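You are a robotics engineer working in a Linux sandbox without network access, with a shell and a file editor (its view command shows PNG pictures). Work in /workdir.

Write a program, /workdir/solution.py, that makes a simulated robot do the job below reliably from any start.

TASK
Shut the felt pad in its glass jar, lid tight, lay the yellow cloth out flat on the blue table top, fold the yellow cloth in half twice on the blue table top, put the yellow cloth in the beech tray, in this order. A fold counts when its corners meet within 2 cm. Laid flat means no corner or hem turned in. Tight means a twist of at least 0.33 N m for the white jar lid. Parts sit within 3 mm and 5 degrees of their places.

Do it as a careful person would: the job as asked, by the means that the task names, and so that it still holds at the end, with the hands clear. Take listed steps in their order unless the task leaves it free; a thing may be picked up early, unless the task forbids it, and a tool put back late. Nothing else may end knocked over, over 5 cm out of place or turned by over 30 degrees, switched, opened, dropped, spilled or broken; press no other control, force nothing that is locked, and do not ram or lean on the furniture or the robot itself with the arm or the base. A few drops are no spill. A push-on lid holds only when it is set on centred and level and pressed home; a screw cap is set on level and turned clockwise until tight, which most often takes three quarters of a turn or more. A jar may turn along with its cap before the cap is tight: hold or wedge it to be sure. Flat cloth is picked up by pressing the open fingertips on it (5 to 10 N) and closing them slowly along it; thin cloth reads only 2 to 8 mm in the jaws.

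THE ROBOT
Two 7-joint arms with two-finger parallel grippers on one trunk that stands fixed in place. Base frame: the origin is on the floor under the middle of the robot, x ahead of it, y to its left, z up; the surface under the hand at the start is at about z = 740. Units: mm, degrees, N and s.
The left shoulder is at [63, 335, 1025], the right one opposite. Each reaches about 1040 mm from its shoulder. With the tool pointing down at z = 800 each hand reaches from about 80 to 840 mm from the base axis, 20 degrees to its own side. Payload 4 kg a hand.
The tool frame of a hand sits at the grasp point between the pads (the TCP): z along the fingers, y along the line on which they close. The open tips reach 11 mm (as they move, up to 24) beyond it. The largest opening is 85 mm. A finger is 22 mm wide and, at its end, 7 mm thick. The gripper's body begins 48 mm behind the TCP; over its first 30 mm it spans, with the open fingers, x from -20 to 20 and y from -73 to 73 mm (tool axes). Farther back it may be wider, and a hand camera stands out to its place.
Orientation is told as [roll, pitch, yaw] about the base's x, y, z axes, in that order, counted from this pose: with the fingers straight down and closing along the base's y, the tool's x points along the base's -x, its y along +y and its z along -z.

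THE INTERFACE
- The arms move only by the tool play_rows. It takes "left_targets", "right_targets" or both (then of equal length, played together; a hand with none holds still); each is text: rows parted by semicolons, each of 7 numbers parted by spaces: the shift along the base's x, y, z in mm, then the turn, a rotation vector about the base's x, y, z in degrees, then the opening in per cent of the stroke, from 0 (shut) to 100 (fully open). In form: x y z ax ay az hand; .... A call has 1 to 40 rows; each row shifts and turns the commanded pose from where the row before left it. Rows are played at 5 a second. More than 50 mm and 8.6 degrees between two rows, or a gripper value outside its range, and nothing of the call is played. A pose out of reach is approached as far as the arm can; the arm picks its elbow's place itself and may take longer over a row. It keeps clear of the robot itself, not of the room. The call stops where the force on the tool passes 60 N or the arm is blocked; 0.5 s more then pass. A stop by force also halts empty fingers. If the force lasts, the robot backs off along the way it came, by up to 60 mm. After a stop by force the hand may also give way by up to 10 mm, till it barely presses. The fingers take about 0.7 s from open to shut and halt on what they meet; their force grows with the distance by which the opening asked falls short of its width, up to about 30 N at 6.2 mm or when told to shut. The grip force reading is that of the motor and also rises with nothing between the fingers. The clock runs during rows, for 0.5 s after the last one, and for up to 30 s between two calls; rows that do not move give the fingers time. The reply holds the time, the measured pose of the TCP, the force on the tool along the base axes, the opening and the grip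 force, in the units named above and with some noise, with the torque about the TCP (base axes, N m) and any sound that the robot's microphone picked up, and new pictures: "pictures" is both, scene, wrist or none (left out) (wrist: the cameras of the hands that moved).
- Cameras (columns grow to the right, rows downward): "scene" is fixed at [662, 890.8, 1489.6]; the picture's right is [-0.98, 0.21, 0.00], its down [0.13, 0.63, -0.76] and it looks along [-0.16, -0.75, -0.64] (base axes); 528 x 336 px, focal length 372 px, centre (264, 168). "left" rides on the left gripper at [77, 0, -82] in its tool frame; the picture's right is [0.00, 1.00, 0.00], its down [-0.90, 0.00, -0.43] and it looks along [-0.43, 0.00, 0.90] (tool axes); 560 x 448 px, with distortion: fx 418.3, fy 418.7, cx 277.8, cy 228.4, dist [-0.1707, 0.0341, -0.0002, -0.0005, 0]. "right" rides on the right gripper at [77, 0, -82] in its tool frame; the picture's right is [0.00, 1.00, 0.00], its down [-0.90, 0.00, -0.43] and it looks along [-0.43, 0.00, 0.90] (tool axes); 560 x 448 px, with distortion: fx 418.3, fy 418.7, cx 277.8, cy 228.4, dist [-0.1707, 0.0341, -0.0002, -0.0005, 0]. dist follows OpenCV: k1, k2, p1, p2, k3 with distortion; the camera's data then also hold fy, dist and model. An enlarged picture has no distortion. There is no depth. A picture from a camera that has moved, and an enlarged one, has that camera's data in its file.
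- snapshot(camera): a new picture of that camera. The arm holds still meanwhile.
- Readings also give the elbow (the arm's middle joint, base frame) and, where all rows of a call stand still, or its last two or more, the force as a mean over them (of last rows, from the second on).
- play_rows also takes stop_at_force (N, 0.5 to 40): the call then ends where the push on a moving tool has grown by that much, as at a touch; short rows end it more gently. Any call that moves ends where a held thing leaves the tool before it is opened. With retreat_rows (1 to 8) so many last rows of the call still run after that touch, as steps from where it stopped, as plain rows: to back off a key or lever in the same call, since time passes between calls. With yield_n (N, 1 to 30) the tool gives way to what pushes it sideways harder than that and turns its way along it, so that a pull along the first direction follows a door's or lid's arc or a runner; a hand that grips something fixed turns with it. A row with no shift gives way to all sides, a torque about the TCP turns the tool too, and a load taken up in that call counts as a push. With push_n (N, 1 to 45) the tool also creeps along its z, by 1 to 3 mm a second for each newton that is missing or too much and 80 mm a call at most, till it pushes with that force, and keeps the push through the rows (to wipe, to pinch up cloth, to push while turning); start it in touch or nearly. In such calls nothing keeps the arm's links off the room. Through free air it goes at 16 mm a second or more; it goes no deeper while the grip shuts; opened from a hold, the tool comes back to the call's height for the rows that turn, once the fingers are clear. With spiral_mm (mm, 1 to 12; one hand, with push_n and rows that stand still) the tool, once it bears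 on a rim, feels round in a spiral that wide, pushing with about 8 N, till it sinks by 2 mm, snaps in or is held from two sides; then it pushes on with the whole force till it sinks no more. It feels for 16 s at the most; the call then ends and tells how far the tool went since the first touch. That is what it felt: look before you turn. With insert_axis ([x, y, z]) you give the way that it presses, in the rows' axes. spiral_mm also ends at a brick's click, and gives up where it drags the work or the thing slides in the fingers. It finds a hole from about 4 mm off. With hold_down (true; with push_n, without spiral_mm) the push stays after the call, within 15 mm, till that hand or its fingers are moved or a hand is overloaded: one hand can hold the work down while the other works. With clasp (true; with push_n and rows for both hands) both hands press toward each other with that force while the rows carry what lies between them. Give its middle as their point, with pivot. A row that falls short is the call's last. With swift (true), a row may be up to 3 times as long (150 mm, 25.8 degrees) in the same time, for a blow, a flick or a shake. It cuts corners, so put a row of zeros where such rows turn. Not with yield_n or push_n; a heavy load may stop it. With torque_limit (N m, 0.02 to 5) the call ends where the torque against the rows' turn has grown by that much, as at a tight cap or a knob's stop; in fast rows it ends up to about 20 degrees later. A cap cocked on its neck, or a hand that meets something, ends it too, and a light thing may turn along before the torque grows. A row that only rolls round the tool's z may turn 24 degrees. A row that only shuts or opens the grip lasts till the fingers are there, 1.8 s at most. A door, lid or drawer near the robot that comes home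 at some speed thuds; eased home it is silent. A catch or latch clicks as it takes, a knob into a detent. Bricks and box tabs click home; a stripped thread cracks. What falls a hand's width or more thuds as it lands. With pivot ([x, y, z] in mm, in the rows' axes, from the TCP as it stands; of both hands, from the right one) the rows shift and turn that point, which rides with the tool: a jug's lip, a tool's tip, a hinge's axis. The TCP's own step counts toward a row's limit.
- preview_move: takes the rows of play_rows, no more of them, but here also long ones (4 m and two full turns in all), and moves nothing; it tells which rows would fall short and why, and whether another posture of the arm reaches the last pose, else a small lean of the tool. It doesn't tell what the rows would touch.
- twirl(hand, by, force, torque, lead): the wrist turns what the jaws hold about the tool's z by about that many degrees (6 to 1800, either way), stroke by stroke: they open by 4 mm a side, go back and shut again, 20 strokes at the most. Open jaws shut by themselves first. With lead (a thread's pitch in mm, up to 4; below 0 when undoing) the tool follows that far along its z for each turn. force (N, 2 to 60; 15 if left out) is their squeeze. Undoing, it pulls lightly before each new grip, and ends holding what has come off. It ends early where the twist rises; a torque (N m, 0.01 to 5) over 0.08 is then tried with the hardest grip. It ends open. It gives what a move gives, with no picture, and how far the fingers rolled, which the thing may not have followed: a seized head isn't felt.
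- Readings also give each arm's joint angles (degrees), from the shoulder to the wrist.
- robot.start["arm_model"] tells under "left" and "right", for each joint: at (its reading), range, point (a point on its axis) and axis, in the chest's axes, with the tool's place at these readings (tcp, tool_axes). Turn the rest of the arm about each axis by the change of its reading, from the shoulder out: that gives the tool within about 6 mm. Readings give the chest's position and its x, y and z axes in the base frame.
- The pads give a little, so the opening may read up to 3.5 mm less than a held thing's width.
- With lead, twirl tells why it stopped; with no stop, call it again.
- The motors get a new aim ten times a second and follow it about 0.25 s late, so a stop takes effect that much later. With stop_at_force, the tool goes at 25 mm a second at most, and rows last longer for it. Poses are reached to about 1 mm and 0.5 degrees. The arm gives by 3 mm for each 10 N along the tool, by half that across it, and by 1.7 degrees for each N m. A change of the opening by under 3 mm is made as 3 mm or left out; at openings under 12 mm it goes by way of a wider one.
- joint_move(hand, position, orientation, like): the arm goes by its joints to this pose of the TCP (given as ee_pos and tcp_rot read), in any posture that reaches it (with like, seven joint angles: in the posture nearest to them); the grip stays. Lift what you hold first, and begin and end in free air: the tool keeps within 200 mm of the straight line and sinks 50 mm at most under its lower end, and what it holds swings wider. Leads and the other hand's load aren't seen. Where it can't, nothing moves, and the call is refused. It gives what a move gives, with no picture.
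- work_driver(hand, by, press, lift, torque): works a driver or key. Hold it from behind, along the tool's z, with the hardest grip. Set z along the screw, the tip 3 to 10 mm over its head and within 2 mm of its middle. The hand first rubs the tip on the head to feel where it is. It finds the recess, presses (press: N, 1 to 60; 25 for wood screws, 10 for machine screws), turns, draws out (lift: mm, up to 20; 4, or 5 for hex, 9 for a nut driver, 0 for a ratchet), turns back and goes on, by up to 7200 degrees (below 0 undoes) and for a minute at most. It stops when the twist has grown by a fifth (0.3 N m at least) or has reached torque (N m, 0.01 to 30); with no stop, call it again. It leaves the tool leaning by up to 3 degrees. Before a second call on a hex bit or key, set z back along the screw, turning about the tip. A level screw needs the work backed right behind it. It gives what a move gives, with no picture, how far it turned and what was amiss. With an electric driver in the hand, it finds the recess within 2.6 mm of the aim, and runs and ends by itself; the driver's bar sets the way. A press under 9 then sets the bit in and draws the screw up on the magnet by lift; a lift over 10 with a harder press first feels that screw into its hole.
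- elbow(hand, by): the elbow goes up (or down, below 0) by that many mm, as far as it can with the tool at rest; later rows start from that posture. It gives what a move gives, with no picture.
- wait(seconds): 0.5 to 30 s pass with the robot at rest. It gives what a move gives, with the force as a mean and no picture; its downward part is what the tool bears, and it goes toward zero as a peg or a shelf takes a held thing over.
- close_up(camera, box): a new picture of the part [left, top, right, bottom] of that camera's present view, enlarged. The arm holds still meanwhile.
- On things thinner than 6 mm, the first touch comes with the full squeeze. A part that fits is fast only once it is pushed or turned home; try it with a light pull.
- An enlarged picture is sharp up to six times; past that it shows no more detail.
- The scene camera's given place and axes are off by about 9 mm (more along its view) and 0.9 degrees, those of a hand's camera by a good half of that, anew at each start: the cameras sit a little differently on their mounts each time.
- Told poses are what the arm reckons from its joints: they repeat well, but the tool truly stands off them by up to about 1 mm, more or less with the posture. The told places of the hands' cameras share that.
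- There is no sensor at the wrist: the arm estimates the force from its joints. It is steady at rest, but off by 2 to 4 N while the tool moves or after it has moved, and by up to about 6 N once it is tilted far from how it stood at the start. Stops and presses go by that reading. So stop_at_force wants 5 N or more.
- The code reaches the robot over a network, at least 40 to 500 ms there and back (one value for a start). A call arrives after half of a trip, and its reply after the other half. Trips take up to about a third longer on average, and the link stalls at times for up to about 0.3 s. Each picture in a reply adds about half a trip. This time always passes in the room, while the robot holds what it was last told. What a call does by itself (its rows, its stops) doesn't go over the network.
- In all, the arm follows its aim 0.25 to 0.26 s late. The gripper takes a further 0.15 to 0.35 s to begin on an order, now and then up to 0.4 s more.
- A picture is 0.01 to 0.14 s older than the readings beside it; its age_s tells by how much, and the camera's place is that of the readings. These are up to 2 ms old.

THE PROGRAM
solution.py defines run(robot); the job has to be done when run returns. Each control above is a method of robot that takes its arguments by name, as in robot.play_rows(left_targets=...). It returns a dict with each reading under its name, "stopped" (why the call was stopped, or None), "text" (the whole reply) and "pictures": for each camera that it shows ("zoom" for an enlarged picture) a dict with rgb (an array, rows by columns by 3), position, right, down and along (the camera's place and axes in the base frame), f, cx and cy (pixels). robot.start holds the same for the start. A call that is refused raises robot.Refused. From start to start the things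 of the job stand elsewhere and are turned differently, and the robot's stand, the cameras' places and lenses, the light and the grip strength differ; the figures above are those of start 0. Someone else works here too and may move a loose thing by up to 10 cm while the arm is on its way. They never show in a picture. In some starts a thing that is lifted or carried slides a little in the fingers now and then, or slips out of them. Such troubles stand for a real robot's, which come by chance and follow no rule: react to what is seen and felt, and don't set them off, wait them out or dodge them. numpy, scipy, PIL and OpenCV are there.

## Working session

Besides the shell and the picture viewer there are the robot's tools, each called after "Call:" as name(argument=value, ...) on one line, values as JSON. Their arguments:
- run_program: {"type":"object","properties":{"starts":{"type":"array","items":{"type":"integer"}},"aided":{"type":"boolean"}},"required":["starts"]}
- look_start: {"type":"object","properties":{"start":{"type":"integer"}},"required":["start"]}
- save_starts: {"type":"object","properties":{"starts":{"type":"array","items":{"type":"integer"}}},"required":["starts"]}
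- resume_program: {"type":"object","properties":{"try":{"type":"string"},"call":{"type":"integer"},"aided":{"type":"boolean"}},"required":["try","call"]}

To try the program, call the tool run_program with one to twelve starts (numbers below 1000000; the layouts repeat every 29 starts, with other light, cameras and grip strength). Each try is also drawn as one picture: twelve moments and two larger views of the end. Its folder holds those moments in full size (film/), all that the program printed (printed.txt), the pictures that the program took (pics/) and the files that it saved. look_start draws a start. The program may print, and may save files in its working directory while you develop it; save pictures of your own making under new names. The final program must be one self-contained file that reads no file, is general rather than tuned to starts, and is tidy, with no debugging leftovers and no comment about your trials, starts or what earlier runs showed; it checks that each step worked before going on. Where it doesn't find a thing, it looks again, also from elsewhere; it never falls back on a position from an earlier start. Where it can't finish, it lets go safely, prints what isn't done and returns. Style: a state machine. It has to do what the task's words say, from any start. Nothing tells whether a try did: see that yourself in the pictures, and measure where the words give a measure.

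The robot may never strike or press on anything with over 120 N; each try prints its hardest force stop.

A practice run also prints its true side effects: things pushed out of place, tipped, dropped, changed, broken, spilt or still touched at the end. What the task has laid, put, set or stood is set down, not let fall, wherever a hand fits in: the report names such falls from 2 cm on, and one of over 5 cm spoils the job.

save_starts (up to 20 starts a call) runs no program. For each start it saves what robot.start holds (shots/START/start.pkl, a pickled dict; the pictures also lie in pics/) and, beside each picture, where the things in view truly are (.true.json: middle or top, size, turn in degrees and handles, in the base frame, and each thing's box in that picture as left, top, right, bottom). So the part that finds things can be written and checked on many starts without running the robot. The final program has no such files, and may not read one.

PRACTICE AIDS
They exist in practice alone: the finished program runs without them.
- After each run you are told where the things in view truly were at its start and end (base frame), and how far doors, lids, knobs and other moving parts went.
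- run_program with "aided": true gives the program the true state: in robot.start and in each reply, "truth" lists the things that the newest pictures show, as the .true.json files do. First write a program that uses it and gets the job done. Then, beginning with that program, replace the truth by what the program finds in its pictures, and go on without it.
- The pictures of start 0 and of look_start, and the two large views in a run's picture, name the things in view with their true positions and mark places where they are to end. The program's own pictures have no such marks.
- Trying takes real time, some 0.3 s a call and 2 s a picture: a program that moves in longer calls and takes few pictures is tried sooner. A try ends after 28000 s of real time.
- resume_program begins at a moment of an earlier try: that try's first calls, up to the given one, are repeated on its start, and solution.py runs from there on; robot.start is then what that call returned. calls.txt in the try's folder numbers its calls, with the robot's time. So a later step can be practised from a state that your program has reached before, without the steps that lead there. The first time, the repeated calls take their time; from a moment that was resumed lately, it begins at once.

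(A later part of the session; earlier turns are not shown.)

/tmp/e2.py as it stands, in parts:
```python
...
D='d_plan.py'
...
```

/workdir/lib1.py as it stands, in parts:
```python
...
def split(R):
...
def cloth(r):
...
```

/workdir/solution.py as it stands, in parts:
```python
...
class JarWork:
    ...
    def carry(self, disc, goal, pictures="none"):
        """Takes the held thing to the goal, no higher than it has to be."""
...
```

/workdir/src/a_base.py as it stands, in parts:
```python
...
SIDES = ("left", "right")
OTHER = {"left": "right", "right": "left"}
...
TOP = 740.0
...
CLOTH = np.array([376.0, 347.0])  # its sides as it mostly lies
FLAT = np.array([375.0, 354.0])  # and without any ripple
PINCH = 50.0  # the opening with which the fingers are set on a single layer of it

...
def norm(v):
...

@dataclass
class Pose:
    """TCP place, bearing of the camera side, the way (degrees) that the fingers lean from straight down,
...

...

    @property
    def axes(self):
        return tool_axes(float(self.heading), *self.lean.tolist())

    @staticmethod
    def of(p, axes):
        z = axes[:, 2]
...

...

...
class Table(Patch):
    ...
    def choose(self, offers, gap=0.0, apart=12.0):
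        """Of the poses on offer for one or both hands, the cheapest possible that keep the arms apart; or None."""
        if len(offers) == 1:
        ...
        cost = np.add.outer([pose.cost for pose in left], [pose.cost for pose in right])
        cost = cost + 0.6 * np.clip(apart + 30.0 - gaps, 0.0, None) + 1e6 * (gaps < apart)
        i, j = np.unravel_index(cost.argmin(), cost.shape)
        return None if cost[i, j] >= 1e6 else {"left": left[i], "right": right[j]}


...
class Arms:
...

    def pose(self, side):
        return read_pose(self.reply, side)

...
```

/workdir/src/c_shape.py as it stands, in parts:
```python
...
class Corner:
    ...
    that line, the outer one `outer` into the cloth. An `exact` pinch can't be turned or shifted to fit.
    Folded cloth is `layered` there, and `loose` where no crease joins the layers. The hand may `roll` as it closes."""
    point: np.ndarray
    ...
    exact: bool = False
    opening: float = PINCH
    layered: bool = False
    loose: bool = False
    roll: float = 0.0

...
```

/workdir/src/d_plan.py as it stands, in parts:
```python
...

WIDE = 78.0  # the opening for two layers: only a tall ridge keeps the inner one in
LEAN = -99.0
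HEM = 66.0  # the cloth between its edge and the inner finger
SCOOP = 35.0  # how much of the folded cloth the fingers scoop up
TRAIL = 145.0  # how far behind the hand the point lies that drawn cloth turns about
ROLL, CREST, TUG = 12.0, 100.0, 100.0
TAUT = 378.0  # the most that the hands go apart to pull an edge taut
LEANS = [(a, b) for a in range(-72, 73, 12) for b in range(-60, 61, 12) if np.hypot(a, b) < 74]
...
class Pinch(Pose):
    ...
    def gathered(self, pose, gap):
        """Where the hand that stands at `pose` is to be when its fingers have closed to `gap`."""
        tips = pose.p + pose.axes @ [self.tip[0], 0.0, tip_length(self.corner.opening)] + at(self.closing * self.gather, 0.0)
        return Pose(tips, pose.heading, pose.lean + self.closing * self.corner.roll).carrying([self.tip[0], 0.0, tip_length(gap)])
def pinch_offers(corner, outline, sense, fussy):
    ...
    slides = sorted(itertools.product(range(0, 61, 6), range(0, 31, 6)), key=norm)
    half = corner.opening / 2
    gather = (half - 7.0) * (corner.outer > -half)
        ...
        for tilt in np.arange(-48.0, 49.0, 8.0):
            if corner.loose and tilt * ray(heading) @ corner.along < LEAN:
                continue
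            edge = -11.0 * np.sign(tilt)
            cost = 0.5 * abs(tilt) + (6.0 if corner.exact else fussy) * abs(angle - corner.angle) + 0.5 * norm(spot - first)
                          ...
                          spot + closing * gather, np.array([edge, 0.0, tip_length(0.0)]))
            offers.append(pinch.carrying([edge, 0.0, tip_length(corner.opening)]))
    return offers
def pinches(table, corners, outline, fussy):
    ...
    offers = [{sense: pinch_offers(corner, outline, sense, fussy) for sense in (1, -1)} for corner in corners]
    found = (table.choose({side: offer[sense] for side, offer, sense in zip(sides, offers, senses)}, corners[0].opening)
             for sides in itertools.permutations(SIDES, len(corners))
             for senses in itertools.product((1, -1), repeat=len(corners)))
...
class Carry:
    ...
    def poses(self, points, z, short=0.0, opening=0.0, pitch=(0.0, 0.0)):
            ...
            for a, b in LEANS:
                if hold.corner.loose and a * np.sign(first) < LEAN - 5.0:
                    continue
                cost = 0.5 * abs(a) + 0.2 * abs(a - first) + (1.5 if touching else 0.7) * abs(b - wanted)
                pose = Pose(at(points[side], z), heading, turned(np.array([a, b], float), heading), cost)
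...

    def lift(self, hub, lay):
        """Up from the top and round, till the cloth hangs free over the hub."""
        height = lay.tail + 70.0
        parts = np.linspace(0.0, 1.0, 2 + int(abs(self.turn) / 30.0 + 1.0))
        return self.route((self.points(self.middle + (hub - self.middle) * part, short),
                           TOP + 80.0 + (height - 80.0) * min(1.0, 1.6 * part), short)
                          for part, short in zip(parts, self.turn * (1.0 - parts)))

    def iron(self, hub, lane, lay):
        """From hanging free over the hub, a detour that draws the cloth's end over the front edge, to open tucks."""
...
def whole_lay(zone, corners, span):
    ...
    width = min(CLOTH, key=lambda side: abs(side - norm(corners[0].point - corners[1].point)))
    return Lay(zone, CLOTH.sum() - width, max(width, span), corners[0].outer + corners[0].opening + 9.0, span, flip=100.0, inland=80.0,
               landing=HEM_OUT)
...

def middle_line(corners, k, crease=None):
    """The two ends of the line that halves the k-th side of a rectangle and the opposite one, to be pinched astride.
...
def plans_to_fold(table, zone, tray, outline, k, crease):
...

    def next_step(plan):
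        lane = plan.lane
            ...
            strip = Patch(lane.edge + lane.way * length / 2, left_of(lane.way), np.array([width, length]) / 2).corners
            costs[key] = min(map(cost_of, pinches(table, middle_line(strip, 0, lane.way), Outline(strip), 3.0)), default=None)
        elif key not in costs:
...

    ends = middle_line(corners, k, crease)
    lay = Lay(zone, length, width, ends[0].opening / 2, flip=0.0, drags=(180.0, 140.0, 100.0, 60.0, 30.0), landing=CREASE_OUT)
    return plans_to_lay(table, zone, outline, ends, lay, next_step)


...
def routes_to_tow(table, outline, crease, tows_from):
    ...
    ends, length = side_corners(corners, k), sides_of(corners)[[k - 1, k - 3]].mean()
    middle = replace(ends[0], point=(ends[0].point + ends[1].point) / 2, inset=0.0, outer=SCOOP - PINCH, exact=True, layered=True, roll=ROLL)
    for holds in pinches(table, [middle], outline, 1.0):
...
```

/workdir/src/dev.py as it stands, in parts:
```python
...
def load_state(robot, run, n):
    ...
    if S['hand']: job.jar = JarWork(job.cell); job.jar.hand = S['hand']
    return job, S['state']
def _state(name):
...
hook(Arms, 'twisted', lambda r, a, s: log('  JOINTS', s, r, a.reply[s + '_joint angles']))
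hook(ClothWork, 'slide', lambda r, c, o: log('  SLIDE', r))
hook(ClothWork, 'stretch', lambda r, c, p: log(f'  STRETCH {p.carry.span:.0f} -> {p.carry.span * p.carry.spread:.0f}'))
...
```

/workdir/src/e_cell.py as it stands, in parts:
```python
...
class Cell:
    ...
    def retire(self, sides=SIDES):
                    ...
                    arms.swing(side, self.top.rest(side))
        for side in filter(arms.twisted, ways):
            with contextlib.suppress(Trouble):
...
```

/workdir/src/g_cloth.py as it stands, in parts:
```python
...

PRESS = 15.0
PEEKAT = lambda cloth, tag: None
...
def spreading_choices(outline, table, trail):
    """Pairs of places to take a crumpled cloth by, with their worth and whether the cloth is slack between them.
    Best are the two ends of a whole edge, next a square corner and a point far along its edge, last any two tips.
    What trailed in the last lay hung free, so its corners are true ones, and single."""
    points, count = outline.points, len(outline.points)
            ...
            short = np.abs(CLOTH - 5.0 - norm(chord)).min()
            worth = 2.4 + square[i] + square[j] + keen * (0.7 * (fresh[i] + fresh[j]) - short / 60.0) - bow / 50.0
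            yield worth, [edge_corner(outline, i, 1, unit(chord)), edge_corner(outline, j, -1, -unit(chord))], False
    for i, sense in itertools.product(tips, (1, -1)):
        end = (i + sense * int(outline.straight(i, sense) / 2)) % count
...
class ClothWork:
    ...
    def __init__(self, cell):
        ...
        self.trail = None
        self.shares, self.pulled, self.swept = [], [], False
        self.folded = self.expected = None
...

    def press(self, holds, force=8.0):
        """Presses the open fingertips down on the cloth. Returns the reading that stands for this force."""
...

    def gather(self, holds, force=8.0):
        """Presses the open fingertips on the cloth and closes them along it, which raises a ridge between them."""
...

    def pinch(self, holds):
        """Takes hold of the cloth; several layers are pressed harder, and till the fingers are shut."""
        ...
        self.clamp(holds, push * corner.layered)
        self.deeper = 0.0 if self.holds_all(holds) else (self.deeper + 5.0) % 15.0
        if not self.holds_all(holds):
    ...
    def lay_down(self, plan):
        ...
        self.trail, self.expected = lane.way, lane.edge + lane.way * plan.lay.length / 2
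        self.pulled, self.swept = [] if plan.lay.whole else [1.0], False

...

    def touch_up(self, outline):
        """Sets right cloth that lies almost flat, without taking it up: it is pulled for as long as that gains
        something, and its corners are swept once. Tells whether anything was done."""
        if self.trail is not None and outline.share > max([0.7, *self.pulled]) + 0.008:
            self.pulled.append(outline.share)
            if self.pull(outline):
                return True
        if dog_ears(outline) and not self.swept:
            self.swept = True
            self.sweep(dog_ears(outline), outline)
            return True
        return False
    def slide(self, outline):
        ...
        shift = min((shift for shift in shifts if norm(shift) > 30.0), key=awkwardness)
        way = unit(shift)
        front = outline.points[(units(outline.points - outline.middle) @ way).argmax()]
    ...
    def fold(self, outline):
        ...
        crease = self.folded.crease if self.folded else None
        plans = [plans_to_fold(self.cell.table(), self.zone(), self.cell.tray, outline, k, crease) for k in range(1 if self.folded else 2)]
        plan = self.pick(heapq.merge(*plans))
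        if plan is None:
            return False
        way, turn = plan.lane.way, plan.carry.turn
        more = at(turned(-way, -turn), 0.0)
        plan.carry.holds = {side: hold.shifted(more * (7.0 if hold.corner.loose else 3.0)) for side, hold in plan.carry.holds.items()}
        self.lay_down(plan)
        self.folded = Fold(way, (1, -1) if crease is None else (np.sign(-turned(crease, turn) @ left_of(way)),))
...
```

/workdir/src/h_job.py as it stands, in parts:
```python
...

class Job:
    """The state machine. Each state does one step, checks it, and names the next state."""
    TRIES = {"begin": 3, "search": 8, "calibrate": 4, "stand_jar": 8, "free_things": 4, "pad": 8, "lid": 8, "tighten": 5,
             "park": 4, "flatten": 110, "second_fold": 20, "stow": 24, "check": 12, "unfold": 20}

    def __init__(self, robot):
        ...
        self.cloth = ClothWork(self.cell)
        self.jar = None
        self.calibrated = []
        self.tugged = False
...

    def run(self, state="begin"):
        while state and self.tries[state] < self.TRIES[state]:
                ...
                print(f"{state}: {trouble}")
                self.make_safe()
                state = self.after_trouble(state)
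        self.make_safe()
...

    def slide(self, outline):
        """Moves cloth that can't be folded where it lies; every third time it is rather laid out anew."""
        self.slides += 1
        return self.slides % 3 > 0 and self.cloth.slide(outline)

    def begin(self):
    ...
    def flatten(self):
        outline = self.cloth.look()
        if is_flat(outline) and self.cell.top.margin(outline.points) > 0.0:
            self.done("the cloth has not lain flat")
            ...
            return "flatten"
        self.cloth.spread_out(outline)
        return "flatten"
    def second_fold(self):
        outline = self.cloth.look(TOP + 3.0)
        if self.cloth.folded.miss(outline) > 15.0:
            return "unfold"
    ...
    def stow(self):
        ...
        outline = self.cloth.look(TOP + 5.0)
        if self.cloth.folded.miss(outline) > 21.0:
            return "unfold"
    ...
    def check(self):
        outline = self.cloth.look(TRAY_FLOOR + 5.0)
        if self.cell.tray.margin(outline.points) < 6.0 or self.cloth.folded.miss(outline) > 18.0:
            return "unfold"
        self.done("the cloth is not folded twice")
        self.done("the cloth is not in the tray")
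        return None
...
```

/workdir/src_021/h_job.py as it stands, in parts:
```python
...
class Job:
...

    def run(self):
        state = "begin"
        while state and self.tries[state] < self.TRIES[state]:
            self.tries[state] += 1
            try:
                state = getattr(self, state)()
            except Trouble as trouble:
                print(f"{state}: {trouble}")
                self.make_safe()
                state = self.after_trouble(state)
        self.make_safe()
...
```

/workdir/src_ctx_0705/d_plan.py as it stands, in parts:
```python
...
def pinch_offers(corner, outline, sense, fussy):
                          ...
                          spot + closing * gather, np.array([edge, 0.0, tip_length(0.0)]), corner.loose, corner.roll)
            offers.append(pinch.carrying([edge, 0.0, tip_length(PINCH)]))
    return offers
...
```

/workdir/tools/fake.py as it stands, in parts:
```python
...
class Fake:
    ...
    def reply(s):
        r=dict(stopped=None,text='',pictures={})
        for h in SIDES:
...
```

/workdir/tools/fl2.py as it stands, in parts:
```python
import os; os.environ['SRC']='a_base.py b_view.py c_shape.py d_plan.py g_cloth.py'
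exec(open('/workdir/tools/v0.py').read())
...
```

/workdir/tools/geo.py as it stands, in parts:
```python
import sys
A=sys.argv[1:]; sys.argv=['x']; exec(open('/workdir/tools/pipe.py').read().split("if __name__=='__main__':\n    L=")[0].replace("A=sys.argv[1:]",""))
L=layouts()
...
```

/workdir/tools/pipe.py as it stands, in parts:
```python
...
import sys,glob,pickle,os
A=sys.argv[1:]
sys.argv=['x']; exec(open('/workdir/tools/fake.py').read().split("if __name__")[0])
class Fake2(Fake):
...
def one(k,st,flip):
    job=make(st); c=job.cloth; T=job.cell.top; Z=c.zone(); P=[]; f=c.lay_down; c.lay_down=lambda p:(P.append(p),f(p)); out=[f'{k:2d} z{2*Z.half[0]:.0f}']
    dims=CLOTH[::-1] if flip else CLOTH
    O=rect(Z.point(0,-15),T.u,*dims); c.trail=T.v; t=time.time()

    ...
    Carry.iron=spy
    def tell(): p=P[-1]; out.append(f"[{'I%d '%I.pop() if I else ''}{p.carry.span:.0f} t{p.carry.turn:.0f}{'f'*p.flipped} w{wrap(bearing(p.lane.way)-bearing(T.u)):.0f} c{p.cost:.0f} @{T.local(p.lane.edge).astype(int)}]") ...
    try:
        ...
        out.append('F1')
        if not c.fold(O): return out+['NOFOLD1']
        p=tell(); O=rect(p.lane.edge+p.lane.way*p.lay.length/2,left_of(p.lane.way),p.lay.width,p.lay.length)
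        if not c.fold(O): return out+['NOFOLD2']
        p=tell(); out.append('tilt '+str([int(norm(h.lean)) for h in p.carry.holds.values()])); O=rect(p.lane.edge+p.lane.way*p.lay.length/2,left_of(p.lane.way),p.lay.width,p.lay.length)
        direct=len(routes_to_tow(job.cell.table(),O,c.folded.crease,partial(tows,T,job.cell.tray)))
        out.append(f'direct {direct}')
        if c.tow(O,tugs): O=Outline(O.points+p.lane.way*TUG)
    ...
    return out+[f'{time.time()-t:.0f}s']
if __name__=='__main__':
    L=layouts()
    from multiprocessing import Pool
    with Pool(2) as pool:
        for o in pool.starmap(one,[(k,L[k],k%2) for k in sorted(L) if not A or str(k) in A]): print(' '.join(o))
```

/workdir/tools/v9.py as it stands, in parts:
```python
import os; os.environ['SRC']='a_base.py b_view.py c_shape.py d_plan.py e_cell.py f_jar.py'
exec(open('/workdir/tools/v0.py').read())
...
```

```bash
cd /workdir; cp -r src src_ctx_0930; grep -n "TENT\|HOVER" runs/043_start59/solution.py | head -4; cat > /tmp/e1.py <<'E'
import sys; sys.path.insert(0,'/workdir/tools')
from ed import *
# ---- base
sub('a_base.py','''        cost = cost + 0.6 * np.clip(apart + 30.0 - gaps, 0.0, None) + 1e6 * (gaps < apart)
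''','''        crossed = np.subtract.outer([pose.p[1] for pose in left], [pose.p[1] for pose in right]) < -120.0
        cost = cost + 0.6 * np.clip(apart + 30.0 - gaps, 0.0, None) + 1e6 * ((gaps < apart) | crossed)
''')
sub('a_base.py','''the cheapest possible that keep the arms apart; or None."""''','''the cheapest that keep the arms apart and uncrossed; or None."""''')
sub('a_base.py',"PINCH = 50.0  # the opening with which the fingers are set on a single layer of it","PINCH = 50.0  # the opening with which the fingers are set on it")
sub('a_base.py','''    def pose(self, side):
        return read_pose''','''    @property
    def clock(self):
        return self.reply["clock"]

    def pose(self, side):
        return read_pose''')
# ---- shape
sub('c_shape.py','''    Folded cloth is `layered` there, and `loose` where no crease joins the layers. The hand may `roll` as it closes."""''',
'''    Folded cloth has several `layers`, which are `loose` where no crease joins them. The hand may `roll` as it closes."""''')
sub('c_shape.py','''    opening: float = PINCH
    layered: bool = False
''','''    layers: int = 1
''')
# ---- cell
sub('e_cell.py','for side in filter(arms.twisted, ways):','for side in filter(arms.twisted, sides):')
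# ---- plan
between('d_plan.py','WIDE = 78.0','HEM = 66.0','')
sub('d_plan.py','ROLL, CREST, TUG = 12.0, 100.0, 100.0\n','''CREST = 100.0  # how high above the top the hand draws it over the tray's rim
TUG = 100.0  # how far it is drawn on first, where it lies too near to the tray to be turned
''')
sub('d_plan.py','tip_length(self.corner.opening)','tip_length(PINCH)')
sub('d_plan.py','half = corner.opening / 2','half = PINCH / 2')
sub('d_plan.py','''            if corner.loose and tilt * ray(heading) @ corner.along < LEAN:
                continue
''','')
sub('d_plan.py','tip_length(corner.opening)','tip_length(PINCH)')
sub('d_plan.py','corners[0].opening)\n','PINCH)\n')
sub('d_plan.py','''                if hold.corner.loose and a * np.sign(first) < LEAN - 5.0:
                    continue
''','')
sub('d_plan.py','corners[0].outer + corners[0].opening + 9.0','corners[0].outer + PINCH + 9.0')
between('d_plan.py','    def lift(self, hub, lay):','    def iron(','''    def lift(self, hub, lay):
        """Up from the top and round, till the cloth hangs free over the hub. Two halves are lifted free before they turn."""
        parts = np.linspace(0.0, 1.0, 3 + int(abs(self.turn) / 30.0))
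        marks = [(0.0, 0.0)] + [(part, 1.0) for part in parts] if lay.folding else [(part, min(1.0, 1.6 * part)) for part in parts]
        return self.route((self.points(self.middle + (hub - self.middle) * part, self.turn * (1.0 - part)),
                           TOP + 80.0 + (lay.tail - 10.0) * risen, self.turn * (1.0 - part)) for part, risen in marks)

''')
between('d_plan.py','def middle_line(','    def next_step(plan):','''def middle_line(corners, crease=None, trail=None):
    """The two ends of the line that halves the first side of a rectangle and the opposite one, to be pinched astride.
    If the cloth has a crease toward some way, its layers are loose at the other end. What an unfolded cloth lacks of its
    length lies in ripples, mostly toward the hem that led the way along its trail."""
    ends, side = np.array([corners[:2].mean(0), corners[2:].mean(0)]), unit(corners[1] - corners[0])
    if crease is None and trail is not None:
        ends += np.outer(0.35 * np.maximum(0.0, FLAT[0] - 4.0 - sides_of(corners)[::2]), side * (side @ trail))
    along = unit(ends[1] - ends[0])
    loose = [crease is not None and way @ crease > 0.0 for way in (along, -along)]
    return [Corner(end, way, left_of(along), inset=14.0 if free else 11.0, outer=-PINCH / 2, exact=True,
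                   layers=1 if crease is None else 2, loose=free) for end, way, free in zip(ends, (along, -along), loose)]


def plans_to_fold(table, zone, tray, outline, crease, trail):
    """Ways to halve the cloth's long side, the cheapest first, with a look ahead to the next step: the pinch for
    the second fold, or if there is a crease already, the way into the tray."""
    corners, costs = outline.corners(), {}
    length, width = sides_of(corners).reshape(2, 2).mean(0) * [0.5, 1.0]

''')
sub('d_plan.py','middle_line(strip, 0, lane.way)','middle_line(strip, lane.way)')
sub('d_plan.py','''    ends = middle_line(corners, k, crease)
    lay = Lay(zone, length, width, ends[0].opening / 2, flip=0.0, drags=(180.0, 140.0, 100.0, 60.0, 30.0), landing=CREASE_OUT)
    return plans_to_lay(table, zone, outline, ends, lay, next_step)
''','''    lay = Lay(zone, length, width, PINCH / 2, flip=0.0, drags=(180.0, 140.0, 100.0, 60.0, 30.0), landing=CREASE_OUT)
    return plans_to_lay(table, zone, outline, middle_line(corners, crease, trail), lay, next_step)
''')
sub('d_plan.py','exact=True, layered=True, roll=ROLL)','exact=True, layers=4, roll=12.0)')
# ---- cloth
between('g_cloth.py','PRESS = 15.0','@dataclass\nclass Fold','''PRESS = {1: 8.0, 2: 10.0, 4: 15.0}  # the force with which the fingertips are set on so many layers
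PEEKAT = lambda cloth, tag: None


def is_flat(outline, rippled=False):
    """Whether the outline is that of the whole cloth, with no corner or hem turned in; it may be allowed a ripple."""
    corners = outline.corners()
    rim = [xy for k in range(4) for xy in np.linspace(corners[k - 1], corners[k], 9)]
    lacks = np.tile(FLAT, 2) - sides_of(corners)
    full = outline.share > 0.975 and lacks.max() < 18.5 if rippled else outline.share > 0.988 and lacks.max() < 14.5
    return bool(outline.whole and full and lacks.min() > -11.0 and lacks[::2].mean() < 16.0
                and min(map(outline.depth, corners)) > -8.0 and min(map(outline.depth, rim)) > -9.5)


''')
sub('g_cloth.py','''- short / 60.0) - bow / 50.0
''','''- short / 60.0) - bow / 50.0
            worth += 0.5 * (norm(chord) < FLAT.mean())
''')
sub('g_cloth.py','''    Best are the two ends of a whole edge, next a square corner and a point far along its edge, last any two tips.
''','''    Best are the two ends of a whole edge, and of a short one, which leaves the cloth lying handy for its first fold;
    next come a square corner and a point far along its edge, last any two tips.
''')
sub('g_cloth.py','self.shares, self.pulled, self.swept = [], [], False','self.shares, self.pulled, self.swept, self.slid = [], [], False, False')
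between('g_cloth.py','    def pinch(self, holds):','        self.deeper = 0.0 if self.holds_all','''    def catch(self, side):
        """Shuts the hand's fingers on the tent into which the other hand raises the cloth."""
        arms = self.arms
        arms.play({OTHER[side]: [Step(arms.pose(OTHER[side]).raised(50.0), speed=60.0), Step(rows=2)], side: [Step(gap=60.0)]})
        PEEKAT(self, 'tent')
        arms.play({side: [Step(gap=20.0, rows=2, ramp=True), Step(gap=0.0, rows=4)]})
        self.squeeze([side])

    def pinch(self, holds):
        """Takes hold of the cloth. Several layers are pressed till the fingers are shut, unless that stalls them.
        Of loose layers a pinch gets only the upper one, so a hand at such an edge waits for the other to raise them."""
        firm = {side: hold for side, hold in holds.items() if not hold.corner.loose}
        layers = max(hold.corner.layers for hold in holds.values())
        self.set_on(holds, PINCH)
        push = self.gather(firm, PRESS[layers])
        self.clamp(firm, push * (layers > 1 and max(map(self.arms.gap, firm)) < 35.0))
        for side in holds.keys() - firm.keys():
            self.catch(side)
''')
sub('g_cloth.py','def gather(self, holds, force=8.0):','def gather(self, holds, force):')
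sub('g_cloth.py','def press(self, holds, force=8.0):','def press(self, holds, force=PRESS[1]):')
sub('g_cloth.py','self.pulled, self.swept = [] if plan.lay.whole else [1.0], False','self.pulled, self.swept, self.slid = [] if plan.lay.whole else [1.0], False, False')
between('g_cloth.py','    def touch_up(self, outline):','        if self.trail is not None and outline.share','''    def touch_up(self, outline):
        """Sets right cloth that lies mostly open, without taking it up: it is drawn in if it hangs over the front edge,
        it is pulled for as long as that gains something, and its corners are swept once. Tells whether anything was done."""
        top = self.cell.top
        depths = top.local(outline.points)[:, 1]
        room = top.half[1] - 25.0 - depths.max()
        if outline.share > 0.5 and depths.min() < -top.half[1] - 8.0 and room > 25.0 and not self.slid:
            self.slid = True
            if self.slide(outline, top.v * min(room, 100.0)):
                return True
''')
between('g_cloth.py','    def slide(self, outline):','        way = unit(shift)','''    def handy_shift(self, outline):
        """The shift that takes the cloth to where it can best be pinched for a fold."""
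        table, zone, crease = self.cell.table(), self.zone(), self.folded.crease if self.folded else None

        def awkwardness(shift):
            moved = Outline(outline.points + shift)
            found = pinches(table, middle_line(moved.corners(), crease), moved, 1.0)
            return min(map(cost_of, found), default=500.0) + 10.0 * max(0.0, -12.0 - zone.margin(moved.points))

        shifts = [zone.point(u, v) - outline.middle for u, v in itertools.product((0.0, 50.0, -50.0), (20.0, -15.0, -60.0, -110.0))]
        return min((shift for shift in shifts if norm(shift) > 25.0), key=awkwardness)

    def slide(self, outline, shift):
        """Draws the cloth over the top, with a fingertip at its leading edge. Tells whether that was done."""
''')
sub('g_cloth.py','''        plans = [plans_to_fold(self.cell.table(), self.zone(), self.cell.tray, outline, k, crease) for k in range(1 if self.folded else 2)]
        plan = self.pick(heapq.merge(*plans))
''','''        plan = self.pick(plans_to_fold(self.cell.table(), self.zone(), self.cell.tray, outline, crease, self.trail))
''')
sub('g_cloth.py','''        more = at(turned(-way, -turn), 0.0)
        plan.carry.holds = {side: hold.shifted(more * (7.0 if hold.corner.loose else 3.0)) for side, hold in plan.carry.holds.items()}
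''','''        plan.carry.holds = {side: hold.shifted(at(turned(-3.0 * way, -turn), 0.0)) for side, hold in plan.carry.holds.items()}
''')
# ---- job
sub('h_job.py','''class Job:''','''PATIENCE = 6000.0  # after so many seconds a fold that is not quite right is no longer done over
OVERTIME = 700.0  # and so much later the work ends


class Job:''')
sub('h_job.py','"flatten": 110, "second_fold": 20, "stow": 24, "check": 12, "unfold": 20}','"flatten": 250, "second_fold": 60, "stow": 60, "check": 30, "unfold": 60}')
sub('h_job.py','        self.jar = None\n','        self.state = "begin"\n        self.jar = None\n')
between('h_job.py','    def run(self, state="begin"):','        self.make_safe()\n        print("Not done','''    def run(self):
        while self.state and self.tries[self.state] < self.TRIES[self.state] and self.cell.arms.clock < PATIENCE + OVERTIME:
            self.tries[self.state] += 1
            try:
                self.state = getattr(self, self.state)()
            except Trouble as trouble:
                print(f"{self.state}: {trouble}")
                self.make_safe()
                self.state = self.after_trouble(self.state)
''')
sub('h_job.py','''self.cloth.slide(outline)
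''','''self.cloth.slide(outline, self.cloth.handy_shift(outline))

    def worth_redoing(self, outline, limit):
        """Whether the fold seems to miss by more than the limit, while there is time to do it over."""
        return self.cloth.folded.miss(outline) > limit and self.cell.arms.clock < PATIENCE
''')
between('h_job.py','        if is_flat(outline) and self.cell.top.margin','        self.cloth.spread_out(outline)','''        if not is_flat(outline) and self.cloth.touch_up(outline):
            return "flatten"
        if is_flat(outline, rippled=True):
            if self.cell.top.margin(outline.points) > 0.0:
                self.done("the cloth has not lain flat")
                if self.cloth.fold(outline):
                    return "second_fold"
            if self.slide(outline):
                return "flatten"
''')
sub('h_job.py','if self.cloth.folded.miss(outline) > 15.0:','if self.worth_redoing(outline, 15.0):')
sub('h_job.py','if self.cloth.folded.miss(outline) > 21.0:','if self.worth_redoing(outline, 21.0):')
sub('h_job.py','''or self.cloth.folded.miss(outline) > 18.0:
            return "unfold"
        self.done("the cloth is not folded twice")
''','''or self.worth_redoing(outline, 18.0):
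            return "unfold"
        if self.cloth.folded.miss(outline) <= 18.0:
            self.done("the cloth is not folded twice")
''')
E
python /tmp/e1.py; grep -n "opening\b" src/d_plan.py src/g_cloth.py | head -20
sed -i "s/hook(ClothWork, 'slide', lambda r, c, o: log('  SLIDE', r))/hook(ClothWork, 'slide', lambda r, c, o, d: log('  SLIDE', r, c.cell.top.local(c.cell.top.centre + d)))/; s/return job, S\['state'\]/job.state = S['state']; return job, S['state']/" src/dev.py
sed -i "s/r=dict(stopped=None,text='',pictures={})/r=dict(stopped=None,text='',pictures={},clock=0.)/" tools/fake.py
cat > src/exp23.py <<'E'

STOP = lambda name, clock: name in ('flatten', 'unfold') and clock > 1600
MODE = dict(tags=(), pics=())
def PEEKAT(c, tag):
    A = c.arms
    if tag not in MODE['tags'] + MODE['pics']: return
    if tag in MODE['pics']:
        cv2.imwrite(f'my_{SPY.n:03d}_{tag}.png', np.vstack([SPY.snapshot(camera=s)['pictures'][s]['rgb'][:, :, ::-1] for s in SIDES]))
    else: SPY.snapshot(camera='scene')
    log('   now', tag, *[f"{s[0]} {A.gap(s)}/{A.grip(s):.0f}" for s in SIDES], tcloth())
def _lay(c, p):
    MODE.update(tags=('hung', 'landed') if p.lay.folding else (), pics=('tent',))
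hook(ClothWork, 'lay_down', before=_lay)
hook(ClothWork, 'tow', before=lambda *a: MODE.update(tags=('shut', 'opened')))
hook(ClothWork, 'sweep', before=lambda *a: MODE.update(tags=()))
def _true_redo(self, o, limit):
    who = sys._getframe(1).f_code.co_name
    q = np.array(SPY.truth['yellow cloth']['own_corners'], float); D = np.sort(cdist(q, q)[np.triu_indices(4, 1)])
    return who == 'check' or (D[1] > 20 and self.cloth.folded.miss(o) > limit if who == 'second_fold' else D[-1] > 28 and self.cloth.folded.miss(o) > limit)
Job.worth_redoing = _true_redo
E
tools/b.sh dev.py exp23.py
python - <<'E'
import re
s=open('/workdir/tools/pipe.py').read()
s=s.replace("dims=CLOTH[::-1] if flip else CLOTH","dims=FLAT[::-1] if flip else FLAT").replace("O=rect(Z.point(0,-15),T.u,*dims)","O=rect(Z.point(0,-12),T.u,*dims)")
s=s.replace("""c{p.cost:.0f} @""","""c{p.cost:.0f} {'/'.join(str(int(norm(h.lean))) for h in p.carry.holds.values())} @""").replace("out.append('tilt '+str([int(norm(h.lean)) for h in p.carry.holds.values()])); ","")
s=s.replace("[(k,L[k],k%2) for k in sorted(L) if not A or str(k) in A]","[(k,L[k],f) for k in sorted(L) for f in (0,1) if not A or str(k) in A]").replace("out=[f'{k:2d} z{2*Z.half[0]:.0f}']","out=[f'{k:2d} {\"uv\"[flip]} z{2*Z.half[0]:.0f}']")
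open('/workdir/tools/pipe.py','w').write(s)
E
time python tools/pipe.py 4 10 11 15 16 22 24 2 7 13 20
```

```text
1482:TENT, HOVER = 50.0, 11.0
1610:            arms.play({other: [Step(arms.pose(other).raised(TENT), speed=60.0), Step(rows=2)],
1611:                       side: [Step(holds[side].raised(HOVER), 60.0)]})
src/d_plan.py:159:    def poses(self, points, z, short=0.0, opening=0.0, pitch=(0.0, 0.0)):
src/d_plan.py:161:        With an opening, they are to let go there: the fingertips' lowest corner is at z, and either finger has that much room."""
src/d_plan.py:162:        offers, touching = {}, opening > 0.0
src/d_plan.py:173:        return self.table.choose(offers, 2.0 * opening)
src/g_cloth.py:231:    def release(self, outward, opening=PINCH, strokes=None):
src/g_cloth.py:235:        shrunk = tip_length(0.0) - tip_length(opening)
src/g_cloth.py:236:        arms.play({side: [Step(arms.pose(side).shifted(at(way * opening / 2, 0.0) + shrunk * arms.pose(side).axes[:, 2]),
src/g_cloth.py:237:                               opening, rows=6, ramp=True), Step(rows=2)] for side, way in outward.items()},
src/g_cloth.py:410:        """One round of opening the cloth up. After a round that gained nothing it is taken further in, where the fingers
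2445 solution.py
 2 u z532 F1 [332 t-0f w-180 c188 31/24 @[-41 -35]] [163 t45 w-45 c119 0/0 @[-96  13]] direct 4 stow 12s
 2 v z532 F1 [332 t0f w-90 c71 0/0 @[-127    3]] [163 t-0 w0 c123 24/8 @[-169 -118]] direct 4 stow 12s
 4 u z539 F1 [332 t-90 w-90 c159 7/0 @[-172  -24]] [163 t0 w0 c190 24/0 @[-285 -117]] direct 4 stow 14s
 4 v z539 F1 NOFOLD1
 7 u z465 F1 [332 t90 w90 c122 8/0 @[-161 -151]] [163 t22f w22 c166 0/8 @[-228   -7]] direct 16 stow 7s
 7 v z465 F1 [332 t0 w90 c49 0/0 @[-161 -209]] [163 t22f w22 c166 8/0 @[-228   -7]] direct 16 stow 5s
10 u z450 F1 NOFOLD1
10 v z450 F1 NOFOLD1
11 u z508 F1 [332 t-67 w-68 c189 15/0 @[-156   40]] [163 t-23 w0 c196 31/0 @[-333 -118]] direct 4 stow 13s
11 v z508 F1 NOFOLD1
13 u z451 F1 [332 t0 w0 c161 23/16 @[-210  -36]] [162 t-45f w-135 c199 0/0 @[-104   13]] direct 4 stow 13s
13 v z451 F1 [332 t-0f w-90 c85 0/0 @[-164    3]] [163 t0 w0 c191 0/16 @[-250  -59]] direct 12 stow 8s
15 u z517 F1 [332 t90f w-90 c251 16/32 @[-58 -25]] [163 t-0 w0 c207 0/24 @[-208    0]] direct 8 stow 10s
15 v z517 F1 NOFOLD1
16 u z495 F1 [332 t90f w-90 c260 16/32 @[-115  -26]] [163 t0f w0 c171 0/24 @[-218  -60]] direct 12 stow 9s
16 v z495 F1 NOFOLD1
20 u z543 F1 [332 t-0 w0 c79 0/0 @[-173    0]] [163 t-90 w0 c192 0/24 @[-170  -59]] direct 12 stow 12s
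20 v z543 F1 [332 t-0 w90 c77 0/0 @[-125 -153]] [163 t0f w0 c92 8/0 @[-170    0]] direct 12 stow 9s
22 u z437 F1 [332 t-68 w-68 c221 24/24 @[-206   30]] [163 t-22 w0 c195 48/0 @[-294 -116]] direct 4 stow 8s
22 v z437 F1 NOFOLD1
24 u z435 F1 [332 t90f w-90 c259 16/32 @[-175  -22]] [163 t-0 w0 c205 0/23 @[-293  -57]] direct 12 stow 8s
24 v z435 F1 NOFOLD1
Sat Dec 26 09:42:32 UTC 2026
real	1m13.941s
user	2m12.991s
sys	0m6.903s
```

```bash
cd /workdir; cat > tools/dbg10.py <<'E'
import sys
A=sys.argv[1:]; sys.argv=['x']; exec(open('/workdir/tools/pipe.py').read().split("if __name__=='__main__':\n    L=")[0].replace("A=sys.argv[1:]",""))
L=layouts(); job=make(L[10]); c=job.cloth; T=job.cell.table(); Z=c.zone()
for du,dv in ((0,-12),(30,-30)):
    O=rect(Z.point(du,dv),T.u,*FLAT); cs=O.corners(); ends=middle_line(cs)
    print('pinches',[round(cost_of(h)) for h in pinches(T,ends,O,1.)])
    lay=Lay(Z,187,354,25,flip=0.,drags=(180.,140.,100.,60.,30.),landing=CREASE_OUT)
    D=sorted(drafts(T,Z,O,ends,lay)); print(len(D))
    import collections; C=collections.Counter()
    for p in D[:1500:3]:
        lane=p.lane; strip=Patch(lane.edge+lane.way*187/2,left_of(lane.way),np.array([354,187])/2).corners
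        nx=bool(pinches(T,middle_line(strip,lane.way),Outline(strip),3.))
        w=round(wrap(bearing(lane.way)-bearing(T.u)))
        if not nx: C[w,'nonext']+=1; continue
        if not p.carry.lift(p.hub,lay): C[w,'nolift']+=1; continue
        run=p.carry.run(lane,lay)
        C[w,'norun' if not run else 'lean' if max(q.lean@lane.way for q in run[-1].values())>-20 else 'ok']+=1
    print(sorted(C.items()))
E
time python tools/dbg10.py
```

```text
pinches []
0
[]
pinches [84, 84, 91, 91]
1080
[((-180, 'nonext'), 85), ((-158, 'nonext'), 25), ((-135, 'nonext'), 14), ((-112, 'nonext'), 23), ((-90, 'nolift'), 3), ((-90, 'nonext'), 5), ((-90, 'ok'), 3), ((-22, 'nonext'), 14), ((0, 'nonext'), 79), ((22, 'nonext'), 24), ((45, 'nonext'), 13), ((68, 'nonext'), 40), ((90, 'nolift'), 2), ((90, 'nonext'), 5), ((90, 'norun'), 3), ((158, 'nonext'), 22)]
real	0m6.227s
user	0m6.370s
sys	0m0.060s
```

```bash
cd /workdir; cat > /tmp/e2.py <<'E'
import sys; sys.path.insert(0,'/workdir/tools')
from ed import *
sub('g_cloth.py','worth += 0.5 * (norm(chord) < FLAT.mean())','worth += np.interp(outline.share, [0.95, 0.98], [0.5, 3.0]) * (norm(chord) < FLAT.mean())')
between('g_cloth.py','    def handy_shift(self, outline):','    def slide(self, outline, shift):','''    def handy_shift(self, outline):
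        """The shift that takes the cloth to where it can best be pinched for a fold; None if it can't be anywhere."""
        table, zone, crease = self.cell.table(), self.zone(), self.folded.crease if self.folded else None
        places, found = zone.local(outline.points), []
        for u, v in itertools.product(*np.linspace(-zone.half - 8.0 - places.min(0), zone.half + 8.0 - places.max(0), 5).T):
            shift = u * zone.u + v * zone.v
            moved = Outline(outline.points + shift)
            for holds in pinches(table, middle_line(moved.corners(), crease), moved, 1.0) if norm(shift) > 20.0 else ():
                found.append((cost_of(holds) + 0.1 * norm(moved.middle - zone.centre), shift))
        return min(found, key=lambda item: item[0])[1] if found else None

''')
sub('h_job.py','''        return self.slides % 3 > 0 and self.cloth.slide(outline, self.cloth.handy_shift(outline))
''','''        shift = self.cloth.handy_shift(outline) if self.slides % 3 else None
        return shift is not None and self.cloth.slide(outline, shift)
''')
E
python /tmp/e2.py; tools/b.sh dev.py exp23.py
python - <<'E'
s=open('/workdir/tools/pipe.py').read()
s=s.replace("        if not c.fold(O): return out+['NOFOLD1']","""        if not c.fold(O):
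            d=c.handy_shift(O)
            if d is None:
                job.cell.outline=O; c.spread_out(O); tell(); return out+['NOFOLD1']
            out.append(f'slide {T.local(T.centre+d).astype(int)} {c.slide(O,d)}'); O=Outline(O.points+d)
            if not c.fold(O): return out+['NOFOLD1']""")
open('/workdir/tools/pipe.py','w').write(s)
E
time python tools/pipe.py 4 10 22 24; python tools/fake.py 076_start200 076_start191 | cut -c1-170
```

```text
2445 solution.py
 4 u z539 F1 [332 t-90 w-90 c159 7/0 @[-172  -24]] [163 t0 w0 c190 24/0 @[-285 -117]] direct 4 stow 14s
 4 v z539 F1 [I0 325 t90 w0 c275 24/0 @[-269    0]] NOFOLD1
10 u z450 F1 slide [45 33] True [332 t90f w-90 c294 24/40 @[-124  -24]] [163 t22 w22 c290 0/23 @[-269  -51]] direct 6 stow 14s
10 v z450 F1 [I0 333 t-89 w-180 c375 0/40 @[ -9 -23]] NOFOLD1
22 u z437 F1 [332 t-68 w-68 c221 24/24 @[-206   30]] [163 t-22 w0 c195 48/0 @[-294 -116]] direct 4 stow 8s
22 v z437 F1 [I0 306 t88 w0 c359 40/0 @[-338  -21]] NOFOLD1
24 u z435 F1 [332 t90f w-90 c259 16/32 @[-175  -22]] [163 t-0 w0 c205 0/23 @[-293  -57]] direct 12 stow 9s
24 v z435 F1 [I0 333 t-89 w-180 c350 0/32 @[-12 -20]] NOFOLD1
076_start191 114 flatten 0.21 -> flatten ["141/370 [('l', -98, -83), ('r', 34, -39)] c67 t-18f w90"] 9.7s
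076_start191 140 flatten 0.44 -> flatten ["253/0 [('l', -290, 113), ('r', -139, -89)] c60 t53f w90"] 1.1s
076_start191 161 flatten 0.50 -> flatten ["276/0 [('l', -282, 51), ('r', -6, 47)] c78 t1 w90"] 3.2s
076_start191 184 flatten 0.67 -> flatten ["308/378 [('l', -243, 26), ('r', 64, 44)] c66 t-3 w90"] 3.9s
076_start191 210 flatten 0.91 -> flatten [] 0.1s
076_start191 224 flatten 0.99 -> second_fold ["328/0 [('l', -176, 142), ('r', -225, -181)] c151 t9 w0"] 4.3s
076_start191 245 second_fold 0.50 -> stow ["151/0 [('l', -175, -43), ('r', -173, -194)] c119 t-1 w0"] 2.4s
076_start191 266 second_fold 0.50 -> stow ["151/0 [('l', -170, 83), ('r', -170, -67)] c135 t-0 w0"] 2.4s
076_start191 279 unfold 0.50 -> flatten ["343/378 [('l', -305, 38), ('r', 37, 45)] c28 t-1 w90"] 1.0s
076_start191 313 unfold 0.50 -> flatten ["333/378 [('l', -304, 36), ('r', 27, 37)] c26 t-0 w90"] 1.0s
076_start191 349 flatten 0.34 -> flatten ["314/378 [('l', -334, -91), ('r', -31, -7)] c33 t-16 w90"] 3.0s
076_start191 569 flatten 0.26 -> flatten ["242/0 [('l', -302, -24), ('r', -65, -70)] c59 t11 w90"] 1.1s
076_start200 114 flatten 0.28 -> flatten ["174/370 [('l', -150, 139), ('r', -78, -19)] c53 t66f w90"] 8.2s
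076_start200 141 flatten 0.59 -> flatten ["306/378 [('l', -246, 98), ('r', -34, -121)] c223 t-44 w-180"] 6.4s
076_start200 169 flatten 0.92 -> flatten [] 0.1s
076_start200 182 flatten 0.96 -> flatten [] 0.0s
076_start200 205 flatten 1.00 -> flatten ["321/378 [('l', -210, -142), ('r', -179, 176)] c78 t-84 w90"] 1.5s
076_start200 230 flatten 0.89 -> flatten [] 0.1s
076_start200 247 flatten 0.96 -> flatten [] 0.1s
076_start200 261 flatten 0.98 -> second_fold ["324/0 [('l', -286, -17), ('r', 34, -59)] c93 t7 w90"] 3.1s
076_start200 287 flatten 0.75 -> flatten [] 0.1s
076_start200 302 flatten 0.93 -> flatten [] 0.0s
076_start200 315 flatten 0.97 -> flatten [] 0.0s
076_start200 328 flatten 0.98 -> flatten [] 0.0s
076_start200 358 flatten 0.82 -> flatten [] 0.1s
076_start200 372 flatten 0.95 -> flatten [] 0.1s
076_start200 385 flatten 0.99 -> flatten [] 0.1s
076_start200 398 flatten 0.98 -> second_fold ["329/0 [('l', -81, -187), ('r', -81, 141)] c157 t-90 w90"] 6.1s
076_start200 423 flatten 0.87 -> flatten [] 0.1s
076_start200 436 flatten 0.99 -> second_fold ["328/0 [('l', -263, -3), ('r', 64, -3)] c89 t-0 w90"] 3.0s
076_start200 459 second_fold 0.51 -> stow ["163/0 [('l', -95, -219), ('r', -93, -57)] c151 t0 w0"] 5.6s
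076_start200 490 unfold 0.20 -> flatten ["137/0 [('l', -196, 107), ('r', -124, -9)] c76 t58f w90"] 1.5s
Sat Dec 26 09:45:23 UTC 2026
real	0m47.183s
user	1m22.767s
sys	0m3.912s
```

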